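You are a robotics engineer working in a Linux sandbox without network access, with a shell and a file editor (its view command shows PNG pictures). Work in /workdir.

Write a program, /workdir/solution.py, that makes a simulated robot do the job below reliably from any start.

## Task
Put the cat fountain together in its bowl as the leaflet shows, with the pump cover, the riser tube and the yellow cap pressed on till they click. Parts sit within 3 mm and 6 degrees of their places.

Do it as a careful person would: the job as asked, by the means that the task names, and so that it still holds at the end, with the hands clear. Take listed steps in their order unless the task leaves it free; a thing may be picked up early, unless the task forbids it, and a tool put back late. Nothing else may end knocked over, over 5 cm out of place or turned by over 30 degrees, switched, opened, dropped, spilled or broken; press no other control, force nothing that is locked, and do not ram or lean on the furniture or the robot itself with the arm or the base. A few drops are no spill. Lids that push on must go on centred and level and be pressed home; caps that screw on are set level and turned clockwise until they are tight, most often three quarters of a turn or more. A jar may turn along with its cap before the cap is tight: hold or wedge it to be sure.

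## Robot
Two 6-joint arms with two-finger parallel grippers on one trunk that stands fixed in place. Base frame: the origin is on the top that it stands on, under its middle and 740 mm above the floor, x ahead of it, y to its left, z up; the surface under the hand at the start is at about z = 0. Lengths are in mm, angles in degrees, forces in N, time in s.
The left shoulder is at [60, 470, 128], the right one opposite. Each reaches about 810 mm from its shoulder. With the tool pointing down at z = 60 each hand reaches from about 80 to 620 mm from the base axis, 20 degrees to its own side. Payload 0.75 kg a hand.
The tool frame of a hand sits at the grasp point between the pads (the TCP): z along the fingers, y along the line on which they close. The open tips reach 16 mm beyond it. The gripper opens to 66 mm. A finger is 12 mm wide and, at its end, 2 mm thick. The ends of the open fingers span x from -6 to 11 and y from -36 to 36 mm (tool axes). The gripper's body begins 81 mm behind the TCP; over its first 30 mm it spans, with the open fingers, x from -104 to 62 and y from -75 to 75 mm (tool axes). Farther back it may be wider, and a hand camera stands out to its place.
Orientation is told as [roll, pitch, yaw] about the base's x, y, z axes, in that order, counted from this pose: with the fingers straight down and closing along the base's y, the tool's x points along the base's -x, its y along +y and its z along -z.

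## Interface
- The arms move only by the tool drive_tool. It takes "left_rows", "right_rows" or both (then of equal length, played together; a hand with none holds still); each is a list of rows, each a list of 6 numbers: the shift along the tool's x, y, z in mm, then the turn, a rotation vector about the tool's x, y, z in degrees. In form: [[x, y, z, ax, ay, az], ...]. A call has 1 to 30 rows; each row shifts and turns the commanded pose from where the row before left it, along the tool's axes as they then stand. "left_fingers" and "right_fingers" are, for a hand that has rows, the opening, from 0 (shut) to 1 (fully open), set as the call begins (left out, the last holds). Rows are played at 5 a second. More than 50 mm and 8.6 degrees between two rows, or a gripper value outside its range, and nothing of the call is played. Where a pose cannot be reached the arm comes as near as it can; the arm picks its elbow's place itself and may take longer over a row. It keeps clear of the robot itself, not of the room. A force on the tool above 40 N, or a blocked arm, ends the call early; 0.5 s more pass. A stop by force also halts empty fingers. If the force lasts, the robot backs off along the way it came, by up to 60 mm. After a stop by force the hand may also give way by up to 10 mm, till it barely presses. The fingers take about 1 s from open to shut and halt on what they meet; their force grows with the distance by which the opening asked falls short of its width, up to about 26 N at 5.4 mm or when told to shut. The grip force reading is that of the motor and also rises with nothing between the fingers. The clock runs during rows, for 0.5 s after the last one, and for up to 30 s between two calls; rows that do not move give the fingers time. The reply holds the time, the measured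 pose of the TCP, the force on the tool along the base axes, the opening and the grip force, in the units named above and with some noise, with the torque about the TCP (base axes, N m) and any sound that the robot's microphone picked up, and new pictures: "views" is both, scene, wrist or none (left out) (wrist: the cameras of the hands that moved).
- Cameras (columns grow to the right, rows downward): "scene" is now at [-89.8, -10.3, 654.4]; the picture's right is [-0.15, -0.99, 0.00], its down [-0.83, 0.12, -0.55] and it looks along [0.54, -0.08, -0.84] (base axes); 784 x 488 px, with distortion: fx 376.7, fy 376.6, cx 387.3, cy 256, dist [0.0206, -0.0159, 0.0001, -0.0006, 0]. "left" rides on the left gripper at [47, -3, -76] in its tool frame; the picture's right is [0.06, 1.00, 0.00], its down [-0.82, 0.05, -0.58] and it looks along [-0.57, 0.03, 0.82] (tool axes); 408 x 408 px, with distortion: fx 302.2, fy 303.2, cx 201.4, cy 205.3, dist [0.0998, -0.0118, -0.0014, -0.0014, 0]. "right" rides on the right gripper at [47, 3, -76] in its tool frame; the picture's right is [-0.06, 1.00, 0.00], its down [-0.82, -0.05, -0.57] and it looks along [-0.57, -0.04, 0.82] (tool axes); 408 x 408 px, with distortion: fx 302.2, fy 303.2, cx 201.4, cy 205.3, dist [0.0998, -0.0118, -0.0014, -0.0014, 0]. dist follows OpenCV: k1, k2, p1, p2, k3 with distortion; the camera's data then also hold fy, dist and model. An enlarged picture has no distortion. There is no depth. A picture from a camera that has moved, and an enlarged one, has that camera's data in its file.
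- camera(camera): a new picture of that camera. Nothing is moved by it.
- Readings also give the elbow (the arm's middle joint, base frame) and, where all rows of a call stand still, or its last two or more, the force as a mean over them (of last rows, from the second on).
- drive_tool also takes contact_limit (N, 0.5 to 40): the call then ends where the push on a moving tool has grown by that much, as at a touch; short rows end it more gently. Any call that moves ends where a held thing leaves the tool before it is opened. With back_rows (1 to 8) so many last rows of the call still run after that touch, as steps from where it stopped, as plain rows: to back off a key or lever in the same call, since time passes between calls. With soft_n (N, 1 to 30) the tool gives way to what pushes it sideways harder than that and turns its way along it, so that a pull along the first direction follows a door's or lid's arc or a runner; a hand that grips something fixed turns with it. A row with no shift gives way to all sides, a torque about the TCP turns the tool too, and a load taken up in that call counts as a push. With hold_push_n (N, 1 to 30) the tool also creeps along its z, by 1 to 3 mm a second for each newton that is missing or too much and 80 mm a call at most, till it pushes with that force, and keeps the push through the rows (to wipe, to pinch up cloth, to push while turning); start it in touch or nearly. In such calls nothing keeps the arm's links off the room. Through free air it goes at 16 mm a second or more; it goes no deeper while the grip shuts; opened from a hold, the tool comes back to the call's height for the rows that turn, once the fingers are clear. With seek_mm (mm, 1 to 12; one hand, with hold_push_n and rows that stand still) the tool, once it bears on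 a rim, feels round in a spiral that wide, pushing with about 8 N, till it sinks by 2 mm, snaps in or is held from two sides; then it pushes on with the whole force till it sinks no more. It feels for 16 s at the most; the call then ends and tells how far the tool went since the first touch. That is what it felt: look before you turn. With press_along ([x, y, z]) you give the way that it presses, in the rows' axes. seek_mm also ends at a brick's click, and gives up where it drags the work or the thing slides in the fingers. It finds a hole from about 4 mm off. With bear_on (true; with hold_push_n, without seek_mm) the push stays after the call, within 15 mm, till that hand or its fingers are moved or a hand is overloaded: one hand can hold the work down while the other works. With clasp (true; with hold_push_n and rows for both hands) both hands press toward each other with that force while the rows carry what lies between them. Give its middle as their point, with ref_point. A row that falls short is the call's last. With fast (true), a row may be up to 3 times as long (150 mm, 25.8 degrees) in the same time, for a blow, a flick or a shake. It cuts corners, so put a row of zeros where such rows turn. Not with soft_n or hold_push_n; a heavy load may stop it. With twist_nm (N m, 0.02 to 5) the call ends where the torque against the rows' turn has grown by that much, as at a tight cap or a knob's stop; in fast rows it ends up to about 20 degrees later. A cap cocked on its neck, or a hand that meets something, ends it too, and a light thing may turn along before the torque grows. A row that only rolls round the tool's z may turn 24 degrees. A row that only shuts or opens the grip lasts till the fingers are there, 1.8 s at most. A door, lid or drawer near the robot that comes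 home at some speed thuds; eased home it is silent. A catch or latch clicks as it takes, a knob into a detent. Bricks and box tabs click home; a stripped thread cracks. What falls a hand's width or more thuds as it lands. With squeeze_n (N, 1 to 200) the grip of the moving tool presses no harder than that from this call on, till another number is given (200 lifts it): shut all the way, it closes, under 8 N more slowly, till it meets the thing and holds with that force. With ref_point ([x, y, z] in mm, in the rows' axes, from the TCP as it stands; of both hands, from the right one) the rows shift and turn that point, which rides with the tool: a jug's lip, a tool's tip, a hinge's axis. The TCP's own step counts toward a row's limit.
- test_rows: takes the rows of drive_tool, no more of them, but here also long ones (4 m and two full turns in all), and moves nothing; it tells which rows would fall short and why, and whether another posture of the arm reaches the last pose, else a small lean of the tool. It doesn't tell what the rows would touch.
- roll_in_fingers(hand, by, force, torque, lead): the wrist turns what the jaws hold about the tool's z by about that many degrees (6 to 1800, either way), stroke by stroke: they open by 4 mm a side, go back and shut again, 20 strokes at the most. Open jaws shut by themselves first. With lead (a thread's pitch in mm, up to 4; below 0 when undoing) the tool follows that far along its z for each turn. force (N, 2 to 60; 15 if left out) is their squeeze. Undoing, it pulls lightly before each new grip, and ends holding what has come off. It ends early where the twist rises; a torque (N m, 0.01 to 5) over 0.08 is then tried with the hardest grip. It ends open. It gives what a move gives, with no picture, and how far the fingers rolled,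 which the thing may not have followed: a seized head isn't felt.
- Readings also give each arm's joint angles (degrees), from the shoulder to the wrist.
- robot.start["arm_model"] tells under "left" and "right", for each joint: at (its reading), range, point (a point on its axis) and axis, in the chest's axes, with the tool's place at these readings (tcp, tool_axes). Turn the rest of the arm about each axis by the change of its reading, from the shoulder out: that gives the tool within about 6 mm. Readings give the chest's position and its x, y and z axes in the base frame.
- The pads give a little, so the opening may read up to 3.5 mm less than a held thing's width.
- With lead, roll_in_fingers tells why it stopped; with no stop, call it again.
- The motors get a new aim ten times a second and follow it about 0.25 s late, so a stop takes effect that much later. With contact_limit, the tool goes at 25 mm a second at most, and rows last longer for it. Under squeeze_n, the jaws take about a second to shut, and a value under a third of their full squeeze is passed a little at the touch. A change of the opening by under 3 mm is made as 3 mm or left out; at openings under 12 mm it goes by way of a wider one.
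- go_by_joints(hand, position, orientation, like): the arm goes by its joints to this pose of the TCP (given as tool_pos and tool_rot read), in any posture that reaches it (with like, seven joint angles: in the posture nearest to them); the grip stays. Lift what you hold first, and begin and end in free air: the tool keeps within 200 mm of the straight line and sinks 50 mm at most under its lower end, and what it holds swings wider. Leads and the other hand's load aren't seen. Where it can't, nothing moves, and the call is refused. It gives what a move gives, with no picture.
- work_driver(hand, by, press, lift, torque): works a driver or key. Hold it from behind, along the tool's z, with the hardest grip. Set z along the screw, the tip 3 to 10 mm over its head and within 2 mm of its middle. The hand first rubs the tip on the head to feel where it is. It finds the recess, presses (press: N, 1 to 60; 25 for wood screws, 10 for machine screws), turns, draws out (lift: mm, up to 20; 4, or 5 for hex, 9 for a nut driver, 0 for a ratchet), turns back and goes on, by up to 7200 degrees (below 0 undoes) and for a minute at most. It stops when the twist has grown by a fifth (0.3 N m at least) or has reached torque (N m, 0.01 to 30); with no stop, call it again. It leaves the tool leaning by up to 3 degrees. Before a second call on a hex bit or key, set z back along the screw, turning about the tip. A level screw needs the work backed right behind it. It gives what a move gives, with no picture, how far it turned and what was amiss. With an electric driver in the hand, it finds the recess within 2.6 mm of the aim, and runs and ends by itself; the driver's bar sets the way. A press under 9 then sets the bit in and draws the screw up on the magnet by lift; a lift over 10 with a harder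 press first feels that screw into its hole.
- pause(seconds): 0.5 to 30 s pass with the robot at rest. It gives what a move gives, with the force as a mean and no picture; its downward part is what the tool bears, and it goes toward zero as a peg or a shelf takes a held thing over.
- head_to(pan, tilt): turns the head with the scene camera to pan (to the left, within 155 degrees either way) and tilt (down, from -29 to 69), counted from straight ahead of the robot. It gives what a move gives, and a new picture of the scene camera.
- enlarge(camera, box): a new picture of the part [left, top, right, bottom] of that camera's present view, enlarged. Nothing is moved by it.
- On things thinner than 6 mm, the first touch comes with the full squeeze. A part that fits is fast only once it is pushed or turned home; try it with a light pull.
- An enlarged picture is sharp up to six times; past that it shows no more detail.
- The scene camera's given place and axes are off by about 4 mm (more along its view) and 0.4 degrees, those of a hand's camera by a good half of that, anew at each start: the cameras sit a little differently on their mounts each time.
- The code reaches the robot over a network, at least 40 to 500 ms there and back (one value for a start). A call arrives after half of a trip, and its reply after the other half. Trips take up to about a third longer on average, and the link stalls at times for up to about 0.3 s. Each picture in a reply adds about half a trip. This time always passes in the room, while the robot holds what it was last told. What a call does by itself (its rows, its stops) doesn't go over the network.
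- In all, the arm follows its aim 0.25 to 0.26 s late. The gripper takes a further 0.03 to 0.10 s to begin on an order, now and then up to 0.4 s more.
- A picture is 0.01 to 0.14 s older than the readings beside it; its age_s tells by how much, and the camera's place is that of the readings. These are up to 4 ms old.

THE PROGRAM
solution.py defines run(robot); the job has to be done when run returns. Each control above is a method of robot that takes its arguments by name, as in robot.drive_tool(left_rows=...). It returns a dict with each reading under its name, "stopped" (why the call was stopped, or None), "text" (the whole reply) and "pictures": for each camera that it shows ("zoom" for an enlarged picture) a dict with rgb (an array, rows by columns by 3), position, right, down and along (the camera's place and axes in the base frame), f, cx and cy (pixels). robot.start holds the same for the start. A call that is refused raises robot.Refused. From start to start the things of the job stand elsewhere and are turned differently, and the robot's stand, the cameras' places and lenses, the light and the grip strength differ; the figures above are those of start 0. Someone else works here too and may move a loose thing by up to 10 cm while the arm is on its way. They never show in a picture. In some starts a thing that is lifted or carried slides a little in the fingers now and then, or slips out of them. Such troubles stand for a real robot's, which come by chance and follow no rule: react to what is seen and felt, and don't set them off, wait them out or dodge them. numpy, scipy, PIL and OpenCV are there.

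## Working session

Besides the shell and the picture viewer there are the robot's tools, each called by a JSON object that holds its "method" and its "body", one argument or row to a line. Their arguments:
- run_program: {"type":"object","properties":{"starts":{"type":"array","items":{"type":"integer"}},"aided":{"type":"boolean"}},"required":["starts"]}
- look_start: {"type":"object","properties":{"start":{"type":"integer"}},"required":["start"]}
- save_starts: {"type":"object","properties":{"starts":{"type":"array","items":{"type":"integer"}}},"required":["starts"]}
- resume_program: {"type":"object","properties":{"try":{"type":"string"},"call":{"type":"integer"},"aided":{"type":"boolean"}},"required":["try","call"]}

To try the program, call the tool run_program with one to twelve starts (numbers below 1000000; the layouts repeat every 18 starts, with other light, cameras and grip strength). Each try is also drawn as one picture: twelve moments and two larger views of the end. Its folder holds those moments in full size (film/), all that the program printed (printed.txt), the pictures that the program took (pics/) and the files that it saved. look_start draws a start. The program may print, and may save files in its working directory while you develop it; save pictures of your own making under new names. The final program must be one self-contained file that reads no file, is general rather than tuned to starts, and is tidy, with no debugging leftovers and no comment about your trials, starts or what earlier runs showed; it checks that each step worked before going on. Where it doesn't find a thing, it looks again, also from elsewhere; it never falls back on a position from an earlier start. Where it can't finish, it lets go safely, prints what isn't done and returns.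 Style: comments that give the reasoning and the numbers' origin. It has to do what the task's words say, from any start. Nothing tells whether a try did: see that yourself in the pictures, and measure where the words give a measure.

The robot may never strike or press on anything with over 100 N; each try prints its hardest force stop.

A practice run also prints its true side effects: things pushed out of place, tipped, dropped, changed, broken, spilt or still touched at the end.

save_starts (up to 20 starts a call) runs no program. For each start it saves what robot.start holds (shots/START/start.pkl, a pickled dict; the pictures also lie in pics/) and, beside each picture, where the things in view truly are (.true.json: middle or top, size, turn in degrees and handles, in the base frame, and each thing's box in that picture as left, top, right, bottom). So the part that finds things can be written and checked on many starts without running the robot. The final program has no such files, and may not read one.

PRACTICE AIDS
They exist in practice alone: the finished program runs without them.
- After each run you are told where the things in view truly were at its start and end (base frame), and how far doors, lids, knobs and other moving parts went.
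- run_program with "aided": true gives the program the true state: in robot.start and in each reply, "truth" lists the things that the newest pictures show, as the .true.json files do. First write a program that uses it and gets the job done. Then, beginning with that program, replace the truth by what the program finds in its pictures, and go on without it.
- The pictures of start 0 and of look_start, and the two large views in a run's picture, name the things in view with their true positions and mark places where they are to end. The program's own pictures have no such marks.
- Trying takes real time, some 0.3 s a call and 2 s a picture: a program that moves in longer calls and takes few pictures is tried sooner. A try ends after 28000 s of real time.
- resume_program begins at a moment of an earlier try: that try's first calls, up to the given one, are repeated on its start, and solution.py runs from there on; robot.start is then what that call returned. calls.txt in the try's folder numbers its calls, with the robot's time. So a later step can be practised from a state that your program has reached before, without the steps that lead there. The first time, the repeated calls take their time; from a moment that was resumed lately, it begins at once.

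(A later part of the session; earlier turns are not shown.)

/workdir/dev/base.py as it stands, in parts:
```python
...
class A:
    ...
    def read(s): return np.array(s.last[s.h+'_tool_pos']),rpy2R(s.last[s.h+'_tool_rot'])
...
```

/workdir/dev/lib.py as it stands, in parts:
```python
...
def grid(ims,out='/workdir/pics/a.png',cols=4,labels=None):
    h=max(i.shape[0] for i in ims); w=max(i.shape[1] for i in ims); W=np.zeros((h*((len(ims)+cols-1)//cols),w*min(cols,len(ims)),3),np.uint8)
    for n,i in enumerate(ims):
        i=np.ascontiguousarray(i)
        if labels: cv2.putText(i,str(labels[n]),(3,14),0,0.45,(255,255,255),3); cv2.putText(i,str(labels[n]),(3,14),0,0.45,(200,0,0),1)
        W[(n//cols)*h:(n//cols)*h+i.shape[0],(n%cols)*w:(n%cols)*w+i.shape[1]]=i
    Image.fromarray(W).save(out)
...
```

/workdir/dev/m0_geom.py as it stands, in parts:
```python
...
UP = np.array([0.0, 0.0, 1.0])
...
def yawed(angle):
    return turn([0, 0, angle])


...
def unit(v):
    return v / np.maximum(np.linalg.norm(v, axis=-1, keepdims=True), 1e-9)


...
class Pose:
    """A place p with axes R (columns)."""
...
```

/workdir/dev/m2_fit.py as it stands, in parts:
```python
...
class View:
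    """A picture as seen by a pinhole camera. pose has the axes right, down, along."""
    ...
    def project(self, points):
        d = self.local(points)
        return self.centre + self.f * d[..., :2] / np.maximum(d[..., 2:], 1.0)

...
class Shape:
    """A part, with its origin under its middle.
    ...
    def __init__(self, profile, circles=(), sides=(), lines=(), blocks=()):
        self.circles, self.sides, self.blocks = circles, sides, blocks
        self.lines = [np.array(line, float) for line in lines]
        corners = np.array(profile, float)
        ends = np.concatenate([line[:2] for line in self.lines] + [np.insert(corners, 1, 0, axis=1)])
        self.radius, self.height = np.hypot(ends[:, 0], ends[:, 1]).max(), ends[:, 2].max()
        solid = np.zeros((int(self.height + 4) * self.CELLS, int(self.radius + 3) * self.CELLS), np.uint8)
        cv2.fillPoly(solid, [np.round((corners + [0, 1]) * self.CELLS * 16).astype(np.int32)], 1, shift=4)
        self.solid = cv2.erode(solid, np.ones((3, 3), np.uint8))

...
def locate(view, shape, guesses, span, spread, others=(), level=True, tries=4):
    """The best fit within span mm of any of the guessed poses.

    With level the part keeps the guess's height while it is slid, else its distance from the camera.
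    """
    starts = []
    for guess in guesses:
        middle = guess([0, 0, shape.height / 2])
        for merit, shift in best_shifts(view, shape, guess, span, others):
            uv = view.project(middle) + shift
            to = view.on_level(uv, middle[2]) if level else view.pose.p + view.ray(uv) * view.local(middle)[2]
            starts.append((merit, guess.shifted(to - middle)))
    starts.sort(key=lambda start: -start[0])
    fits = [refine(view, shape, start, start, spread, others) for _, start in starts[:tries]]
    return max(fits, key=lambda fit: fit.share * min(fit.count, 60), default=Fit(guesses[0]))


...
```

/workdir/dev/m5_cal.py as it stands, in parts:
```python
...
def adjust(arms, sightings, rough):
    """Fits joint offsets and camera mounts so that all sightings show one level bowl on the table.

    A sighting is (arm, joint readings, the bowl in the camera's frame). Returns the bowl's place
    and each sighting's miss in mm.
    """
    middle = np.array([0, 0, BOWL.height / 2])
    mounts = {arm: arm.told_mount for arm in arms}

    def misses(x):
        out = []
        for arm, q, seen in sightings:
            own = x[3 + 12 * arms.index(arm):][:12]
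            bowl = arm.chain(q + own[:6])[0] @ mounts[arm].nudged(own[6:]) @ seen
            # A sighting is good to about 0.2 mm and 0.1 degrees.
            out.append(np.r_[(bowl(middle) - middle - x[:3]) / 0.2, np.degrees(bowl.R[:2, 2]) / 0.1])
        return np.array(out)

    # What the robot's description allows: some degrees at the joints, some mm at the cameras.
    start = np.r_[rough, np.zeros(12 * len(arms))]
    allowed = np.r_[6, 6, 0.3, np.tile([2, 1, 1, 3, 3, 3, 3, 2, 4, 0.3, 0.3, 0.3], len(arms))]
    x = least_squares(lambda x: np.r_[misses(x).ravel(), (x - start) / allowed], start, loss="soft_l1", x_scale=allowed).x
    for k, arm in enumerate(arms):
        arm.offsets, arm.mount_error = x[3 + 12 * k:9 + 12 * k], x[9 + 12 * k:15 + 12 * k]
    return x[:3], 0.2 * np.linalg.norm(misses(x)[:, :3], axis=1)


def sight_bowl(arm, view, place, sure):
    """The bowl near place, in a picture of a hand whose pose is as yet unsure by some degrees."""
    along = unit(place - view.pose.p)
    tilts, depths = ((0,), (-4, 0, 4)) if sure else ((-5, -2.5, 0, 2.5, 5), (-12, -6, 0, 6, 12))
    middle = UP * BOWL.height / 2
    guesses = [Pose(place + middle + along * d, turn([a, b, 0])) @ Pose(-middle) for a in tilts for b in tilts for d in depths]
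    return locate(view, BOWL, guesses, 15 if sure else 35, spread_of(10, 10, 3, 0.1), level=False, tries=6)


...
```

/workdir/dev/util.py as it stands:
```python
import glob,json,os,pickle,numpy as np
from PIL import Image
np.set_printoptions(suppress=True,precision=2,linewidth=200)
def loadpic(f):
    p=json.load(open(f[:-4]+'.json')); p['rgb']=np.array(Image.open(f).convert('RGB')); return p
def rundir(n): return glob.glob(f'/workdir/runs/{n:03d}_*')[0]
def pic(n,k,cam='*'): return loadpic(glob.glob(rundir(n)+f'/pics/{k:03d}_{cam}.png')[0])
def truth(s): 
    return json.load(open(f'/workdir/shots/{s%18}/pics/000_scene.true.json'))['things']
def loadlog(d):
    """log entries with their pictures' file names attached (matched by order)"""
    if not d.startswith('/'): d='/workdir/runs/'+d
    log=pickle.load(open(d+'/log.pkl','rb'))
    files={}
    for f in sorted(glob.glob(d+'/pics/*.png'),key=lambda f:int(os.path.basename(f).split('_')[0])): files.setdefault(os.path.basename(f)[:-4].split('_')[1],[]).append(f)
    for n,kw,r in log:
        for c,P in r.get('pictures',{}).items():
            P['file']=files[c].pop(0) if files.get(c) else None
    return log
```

```bash
cd /workdir; sed -e 's/every row is in reach/ok/; s/.*hand would fall short://; s/no clear posture.*//' runs/011_start0/printed.txt | head -n -1 | tr '\n' '|' | sed -e 's/ok|   /ok /g' | fold -w 220; echo; python3 -c "
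import pickle;l=pickle.load(open('runs/010_start0/log.pkl','rb'));r=l[9][2];print({k:v for k,v in r.items() if k not in('truth','pictures')})"
```

```text
[[-175.0, 175.0], [-104.0, 70.0], [0.0, 0.0], [2.0, 178.0], [-175.0, 175.0], [-105.0, 126.0], [-175.0, 175.0]]|0|   0| row 2 (row 2: the arm would meet the robot's body; short by 83.0 mm and 0.0 degrees; | row 2 (row 2: 
the arm would meet the robot's body; short by 25.0 mm and 0.0 degrees; |   ok ok ok|10|   0| row 2 (row 2: the arm would meet the robot's body; short by 84.0 mm and 0.0 degrees; | row 2 (row 2: the arm would meet the rob
ot's body; short by 42.0 mm and 0.0 degrees; | row 2 (row 2: the arm would meet the robot's body; short by 13.0 mm and 0.0 degrees; | row 2 (row 2: the arm would meet the robot's body; short by 5.0 mm and 0.0 degrees; | 
row 2 (row 2: the arm would meet the robot's body; short by 4.0 mm and 0.0 degrees; |20|   0| row 2 (row 2: the arm would meet the robot's body; short by 83.0 mm and 0.0 degrees; | row 2 (row 2: the arm would meet the ro
bot's body; short by 53.0 mm and 0.0 degrees; | row 2 (row 2: the arm would meet the robot's body; short by 34.0 mm and 0.0 degrees; | row 2 (row 2: the arm would meet the robot's body; short by 17.0 mm and 0.0 degrees; 
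| row 2 (row 2: the arm would meet the robot's body; short by 17.0 mm and 0.0 degrees; |-10|   0| row 2 (row 2: the arm would meet the robot's body; short by 81.0 mm and 0.0 degrees; |   ok ok ok ok|0|   45| row 2 (row 2
: the arm would meet the robot's body; short by 83.0 mm and 0.0 degrees; | row 2 (row 2: the arm would meet the robot's body; short by 83.0 mm and 0.0 degrees; | row 2 (row 2: the arm would meet the robot's body; short b
y 83.0 mm and 0.0 degrees; | row 2 (row 2: the arm would meet the robot's body; short by 46.0 mm and 0.0 degrees; |   ok|0|   90| row 2 (row 2: the arm would meet the robot's body; short by 84.0 mm and 0.0 degrees; | row
 2 (row 2: the arm would meet the robot's body; short by 81.0 mm and 0.0 degrees; | row 2 (row 2: the arm would meet the robot's body; short by 81.0 mm and 0.0 degrees; | row 2 (row 2: the arm would meet the robot's body
; short by 61.0 mm and 0.0 degrees; |   ok|0|   150| row 2 (row 2: the arm would meet the robot's body; short by 82.0 mm and 0.0 degrees; | row 2 (row 2: the arm would meet the robot's body; short by 71.0 mm and 0.0 degr
ees; | row 2 (row 2: the arm would meet the robot's body; short by 35.0 mm and 0.0 degrees; |   ok ok|0|   0| row 3 (row 3: the arm would meet the robot's body; short by 68.0 mm and 0.0 degrees; | row 3 (row 3: the arm w
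ould meet the robot's body; short by 49.0 mm and 0.0 degrees; | row 3 (row 3: the arm would meet the robot's body; short by 27.0 mm and 0.0 degrees; | row 3 (row 3: the arm would meet the robot's body; short by 4.0 mm an
d 0.0 degrees; |   ok|20|   0|   ok ok ok ok ok|0|   90| row 3 (row 3: the arm would meet the robot's body; short by 21.0 mm and 0.0 degrees; | row 3 (row 3: the arm would meet the robot's body; short by 5.0 mm and 0.0 d
egrees; |   ok ok ok|
{'stopped': None, 'text': "clock: 18.5\nleft_tool_pos: [301.6, 475.8, 237.8]\nleft_tool_rot: [2.5, -0.1, 2.5]\nleft_wrist_force: [0.5, -0.4, -0.1]\nleft_mean force: [0.81, -0.21, 0.63]\nleft_wrist_torque: [0.03, 0.03, 0.01]\nleft_gripper_width: 66.0\nleft_gripper_force: 0.1\nleft_joint angles: [0.7, -22.2, 0.0, 110.5, -2.5, 91.8, 3.0]\nleft_elbow: [2.0, 470.9, 428.1]\nright_tool_pos: [242.0, -279.1, 24.5]\nright_tool_rot: [-1.4, -2.0, 48.6]\nright_wrist_force: [-0.5, 0.1, 0.4]\nright_mean force: [-0.29, 0.28, 0.07]\nright_wrist_torque: [0.07, -0.01, -0.03]\nright_gripper_width: 45.0\nright_gripper_force: 25.7\nright_joint angles: [47.4, -3.8, 0.0, 137.5, -2.0, 44.4, 0.2]\nright_elbow: [87.1, -440.9, 431.0]\nright joints allow a turn about the tool's z of: [170.0, -170.0]\nchest position: [0.2, -0.1, 128.0]\nchest axes: [[1.0, 0.0, 0.0], [0.0, 1.0, 0.0], [0.0, 0.0, 1.0]]\nhead pan, tilt: [-8.4, 56.8]", 'clock': 18.5, 'left_tool_pos': [301.6, 475.8, 237.8], 'left_tool_rot': [2.5, -0.1, 2.5], 'left_wrist_force': [0.5, -0.4, -0.1], 'left_mean force': [0.81, -0.21, 0.63], 'left_wrist_torque': [0.03, 0.03, 0.01], 'left_gripper_width': 66.0, 'left_gripper_force': 0.1, 'left_joint angles': [0.7, -22.2, 0.0, 110.5, -2.5, 91.8, 3.0], 'left_elbow': [2.0, 470.9, 428.1], 'right_tool_pos': [242.0, -279.1, 24.5], 'right_tool_rot':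 [-1.4, -2.0, 48.6], 'right_wrist_force': [-0.5, 0.1, 0.4], 'right_mean force': [-0.29, 0.28, 0.07], 'right_wrist_torque': [0.07, -0.01, -0.03], 'right_gripper_width': 45.0, 'right_gripper_force': 25.7, 'right_joint angles': [47.4, -3.8, 0.0, 137.5, -2.0, 44.4, 0.2], 'right_elbow': [87.1, -440.9, 431.0], "right joints allow a turn about the tool's z of": [170.0, -170.0], 'chest position': [0.2, -0.1, 128.0], 'chest axes': [[1.0, 0.0, 0.0], [0.0, 1.0, 0.0], [0.0, 0.0, 1.0]], 'head pan, tilt': [-8.4, 56.8]}
```

```bash
cd /workdir/dev; cat > m3_parts.py <<'E'
# ----------------------------------------------------------------------------
# The parts. Sizes were measured on pictures of each part from above, aside and below.
# ----------------------------------------------------------------------------

def slab(outline, low, high):
    """The edges of a flat piece whose outline runs anticlockwise."""
    corners = np.array(outline, float)
    ends = list(zip(corners, np.roll(corners, -1, 0)))
    outward = [np.r_[unit((b - a)[::-1] * [1, -1]), 0] for a, b in ends]
    lines = []
    for k, ((a, b), out) in enumerate(zip(ends, outward)):
        lines += [((*a, high), (*b, high), out, UP), ((*a, low), (*b, low), out, -UP)]
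        if np.cross(outward[k - 1], out)[2] > 0.7:
            lines.append(((*a, low), (*a, high), out, outward[k - 1]))
    return lines


def box(low, high):
    return slab([low[:2], (high[0], low[1]), high[:2], (low[0], high[1])], low[2], high[2])


def strokes(*points):
    """Edges on a face that looks up."""
    return [(a, b, UP, UP) for a, b in zip(points, points[1:])]


def around(lines, count):
    return [np.array(line, float) @ yawed(360 / count * k).T for k in range(count) for line in lines]


def arc(radius, chord, count):
    """The part of a circle that lies beyond x = chord."""
    a = np.linspace(-1, 1, count) * np.arccos(chord / radius)
    return np.column_stack([np.cos(a), np.sin(a)]) * radius


class Part:
    """A kind of part.

    period: the turn after which it looks the same (0: round). The fingers take it at grip (x, and the
    tips' height), where it is width wide, with the tool's x at one of the headings grip_turns;
    under the tips it reaches up to floor. In the fountain its underside lies at the height seat,
    having first met another part at the height lead; the fingertips cannot get lower than stop.
    """

    def __init__(self, name, shape, colour, period=0, grip=None, width=0.0, grip_turns=range(0, 360, 15), floor=0.0,
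                 seat=0.0, lead=0.0, stop=0.0, clicks=False):
        self.name, self.shape, self.colour, self.period = name, shape, np.array(colour, float), period
        self.grip, self.width, self.grip_turns, self.floor = grip, width, grip_turns, floor
        self.seat, self.lead, self.stop, self.clicks = seat, lead, stop, clicks


BOWL = Part("bowl", Shape(
    [(0, 0), (74, 0), (78, 3), (86, 72), (80, 72), (79, 50), (73, 50), (72, 14), (66, 8), (31, 8), (31, 15), (26, 15),
     (24, 12), (24, 8), (0, 8)],
    circles=[(86, 72), (80, 72), (72, 14), (66, 8), (31, 15), (26, 15)]), (90, 170, 175))
PUMP = Part("pump", Shape(
    [(0, 0), (21.5, 0), (23, 1.8), (23, 18.7), (13.4, 18.7), (13.4, 21.2), (12.4, 22), (12.2, 18.8), (7.8, 18.8),
     (6.5, 17.6), (6.5, 7), (0, 7)],
    circles=[(23, 1.8), (23, 18.7), (12.3, 22), (7.8, 18.8), (6.5, 17.6)], sides=[((23, 1.8), (23, 18.7))]),
    (45, 48, 48), grip=(0, 9), width=46, floor=7, seat=8, lead=15, stop=15)
IMPELLER = Part("impeller", Shape(
    [(0, 0), (5, 0), (6, 1.2), (6, 12.6), (3.8, 12.6), (3.8, 22), (0, 22)],
    circles=[(6, 1.2), (6, 12.6), (3.8, 22)], sides=[((6, 1.2), (6, 12.6))],
    lines=around(box((3.8, -0.95, 12.6), (10.4, 0.95, 21.5)), 4),
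    blocks=[((-10.4, -0.95, 12.6), (10.4, 0.95, 21.5)), ((-0.95, -10.4, 12.6), (0.95, 10.4, 21.5))]),
    (210, 215, 210), 90, grip=(0, 10), width=21, grip_turns=(0, 90, 180, 270), seat=15, lead=27, stop=30)
COVER = Part("pump cover", Shape(
    [(14.6, 0), (23, 0), (23, 13), (22, 14), (4.7, 14), (4.7, 21.5), (3.4, 24), (0, 24), (0, 11), (13.6, 11), (13.6, 1)],
    circles=[(23, 0), (23, 13), (22, 14), (4.7, 14), (3.4, 24)], sides=[((23, 0), (23, 13)), ((4.7, 14), (4.7, 21.5))]),
    (150, 165, 170), grip=(0, 2.5), width=46, seat=27, lead=31, stop=26, clicks=True)
# Foam goes oval in a grip across it, so the sleeve is taken by its wall.
SLEEVE = Part("foam sleeve", Shape(
    [(25, 0), (29.5, 0), (29.5, 26), (23.75, 26), (23.75, 2)],
    circles=[(29.5, 0), (29.5, 26), (23.75, 26), (23.75, 2)], sides=[((29.5, 0), (29.5, 26))]),
    (55, 100, 175), grip=(26.6, 12), width=5.8, grip_turns=(90, 270), seat=15, lead=41, stop=41)
RISER = Part("riser tube", Shape(
    [(5.9, 0), (7.3, 0), (7.3, 74), (6.2, 76), (5, 76), (5, 1)],
    circles=[(7.3, 0), (7.3, 74), (5, 76)], sides=[((7.3, 0), (7.3, 74))]),
    (225, 225, 218), grip=(0, 50), width=14.6, seat=41, lead=51, clicks=True)
CARRIER = Part("filter carrier", Shape(
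    [(10, 0), (77.5, 0), (79, 1.5), (79, 16), (76.5, 16), (76.5, 2.5), (14, 2.5), (14, 22), (8, 22), (8, 2)],
    circles=[(79, 1.5), (79, 16), (76.5, 16), (76.5, 2.5), (14, 22), (7.9, 22)], sides=[((14, 2.5), (14, 22))],
    lines=around(box((14, -1.6, 2.5), (76.5, 1.6, 12.4)), 2), blocks=[((-76.5, -1.6, 2.5), (76.5, 1.6, 12.4))]),
    (215, 220, 212), 180, grip=(0, 6), width=28, grip_turns=(0, 20, -20, 40, -40, 180, 200, 160, 220, 140), floor=2.5,
    seat=50, lead=117)
TAB = ((41.2, -12.7, 8), (48.8, 12.7, 18.9))
CARTRIDGE = Part("filter cartridge", Shape(
    [], lines=slab(np.vstack([arc(73.5, 3, 19), arc(17, 3, 7)[::-1]]), 0, 7.7) + box(*TAB), blocks=[TAB]),
    (110, 118, 115), 360, grip=(45, 9.8), width=8, grip_turns=(90, 270), floor=8, seat=52.5, lead=68)
DISH = Part("drinking dish", Shape(
    [(10, 2), (77, 0), (79, 6), (85, 6), (85, 7.2), (14, 7.5), (14, 22), (8, 22), (8, 4)],
    circles=[(85, 7.2), (76.7, 7.2), (14, 22), (7.9, 22)], sides=[((14, 9), (14, 22))],
    lines=around(strokes((55, -1.5, 7.6), (69, -1.5, 7.2)) + strokes((55, 1.5, 7.6), (69, 1.5, 7.2)), 12)),
    (135, 148, 138), 30, grip=(0, 10.5), width=28, floor=8.5, seat=66, lead=117)
PETAL = [(12, 4.7, 5.1), (19.6, 8.3, 4.3), (22.9, 7.7, 4), (26.6, 3.4, 3.6)]
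FLOWER = Part("flower", Shape(
    [(10, 0), (12, 0), (12, 18), (8, 18), (8, 2)], circles=[(12, 18), (8, 18)], sides=[((12, 6), (12, 18))],
    lines=around(strokes(*PETAL, (27.7, 0, 3.5), *[(x, -y, z) for x, y, z in PETAL[::-1]]), 6)),
    (220, 150, 180), 60, grip=(0, 7), width=24, floor=5.2, seat=88, lead=117)
CAP = Part("yellow cap", Shape(
    [(8.5, 0), (11.5, 0), (11.5, 12), (8, 15.5), (0, 15.5), (0, 8), (7.4, 8), (7.4, 1)],
    circles=[(11.5, 0), (11.5, 12), (8, 15.5)], sides=[((11.5, 0), (11.5, 12))]),
    (230, 205, 45), grip=(0, 2), width=23, seat=109, lead=117, stop=106, clicks=True)


E
python3 - <<'E'
import re
s=open('m2_fit.py').read()
s=s.replace('''        corners = np.array(profile, float)
        ends = np.concatenate([line[:2] for line in self.lines] + [np.insert(corners, 1, 0, axis=1)])
        self.radius, self.height = np.hypot(ends[:, 0], ends[:, 1]).max(), ends[:, 2].max()
        solid = np.zeros((int(self.height + 4) * self.CELLS, int(self.radius + 3) * self.CELLS), np.uint8)
        cv2.fillPoly(solid, [np.round((corners + [0, 1]) * self.CELLS * 16).astype(np.int32)], 1, shift=4)
''','''        rings = [yawed(a) @ [r, 0, z] for r, z in profile for a in range(0, 360, 15 if r > 40 else 30)]
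        self.corners = np.array(rings + [end for line in self.lines for end in line[:2]])
        self.radius, self.height = np.hypot(*self.corners.T[:2]).max(), self.corners[:, 2].max()
        self.middle = (self.corners.min(0) + self.corners.max(0)) / 2
        solid = np.zeros((int(self.height + 4) * self.CELLS, int(self.radius + 3) * self.CELLS), np.uint8)
        if profile:
            cv2.fillPoly(solid, [np.round(np.add(profile, [0, 1]) * self.CELLS * 16).astype(np.int32)], 1, shift=4)
''')
s=s.replace("middle = guess([0, 0, shape.height / 2])","middle = guess(shape.middle)")
open('m2_fit.py','w').write(s)
s=open('m5_cal.py').read()
s=s.replace("np.array([0, 0, BOWL.height / 2])","BOWL.shape.middle").replace("UP * BOWL.height / 2","BOWL.shape.middle").replace("locate(view, BOWL,","locate(view, BOWL.shape,")
open('m5_cal.py','w').write(s)
E
cat > t.py <<'E'
from lib import *
v=View(pic(3,3,'scene')); t=truth(0)[-1]
ims=[]
L=Pose([672+5,-25-4,0],yawed(-94+90))
for k in (3,4):
    v=View(pic(3,k)); im=v.rgb.copy()
    P=L(np.array([[x,y,z] for x in (-96.5,96.5) for y in (-210,210) for z in (0,265)]))
    for u in v.project(P): cv2.circle(im,tuple(np.round(u).astype(int)),3,(255,0,0),-1)
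    ims.append(im)
ims.append(pic(3,7)['rgb']); ims.append(pic(3,8)['rgb'])
grid(ims,cols=2)
E
python3 t.py
```

```text
(no output)
```

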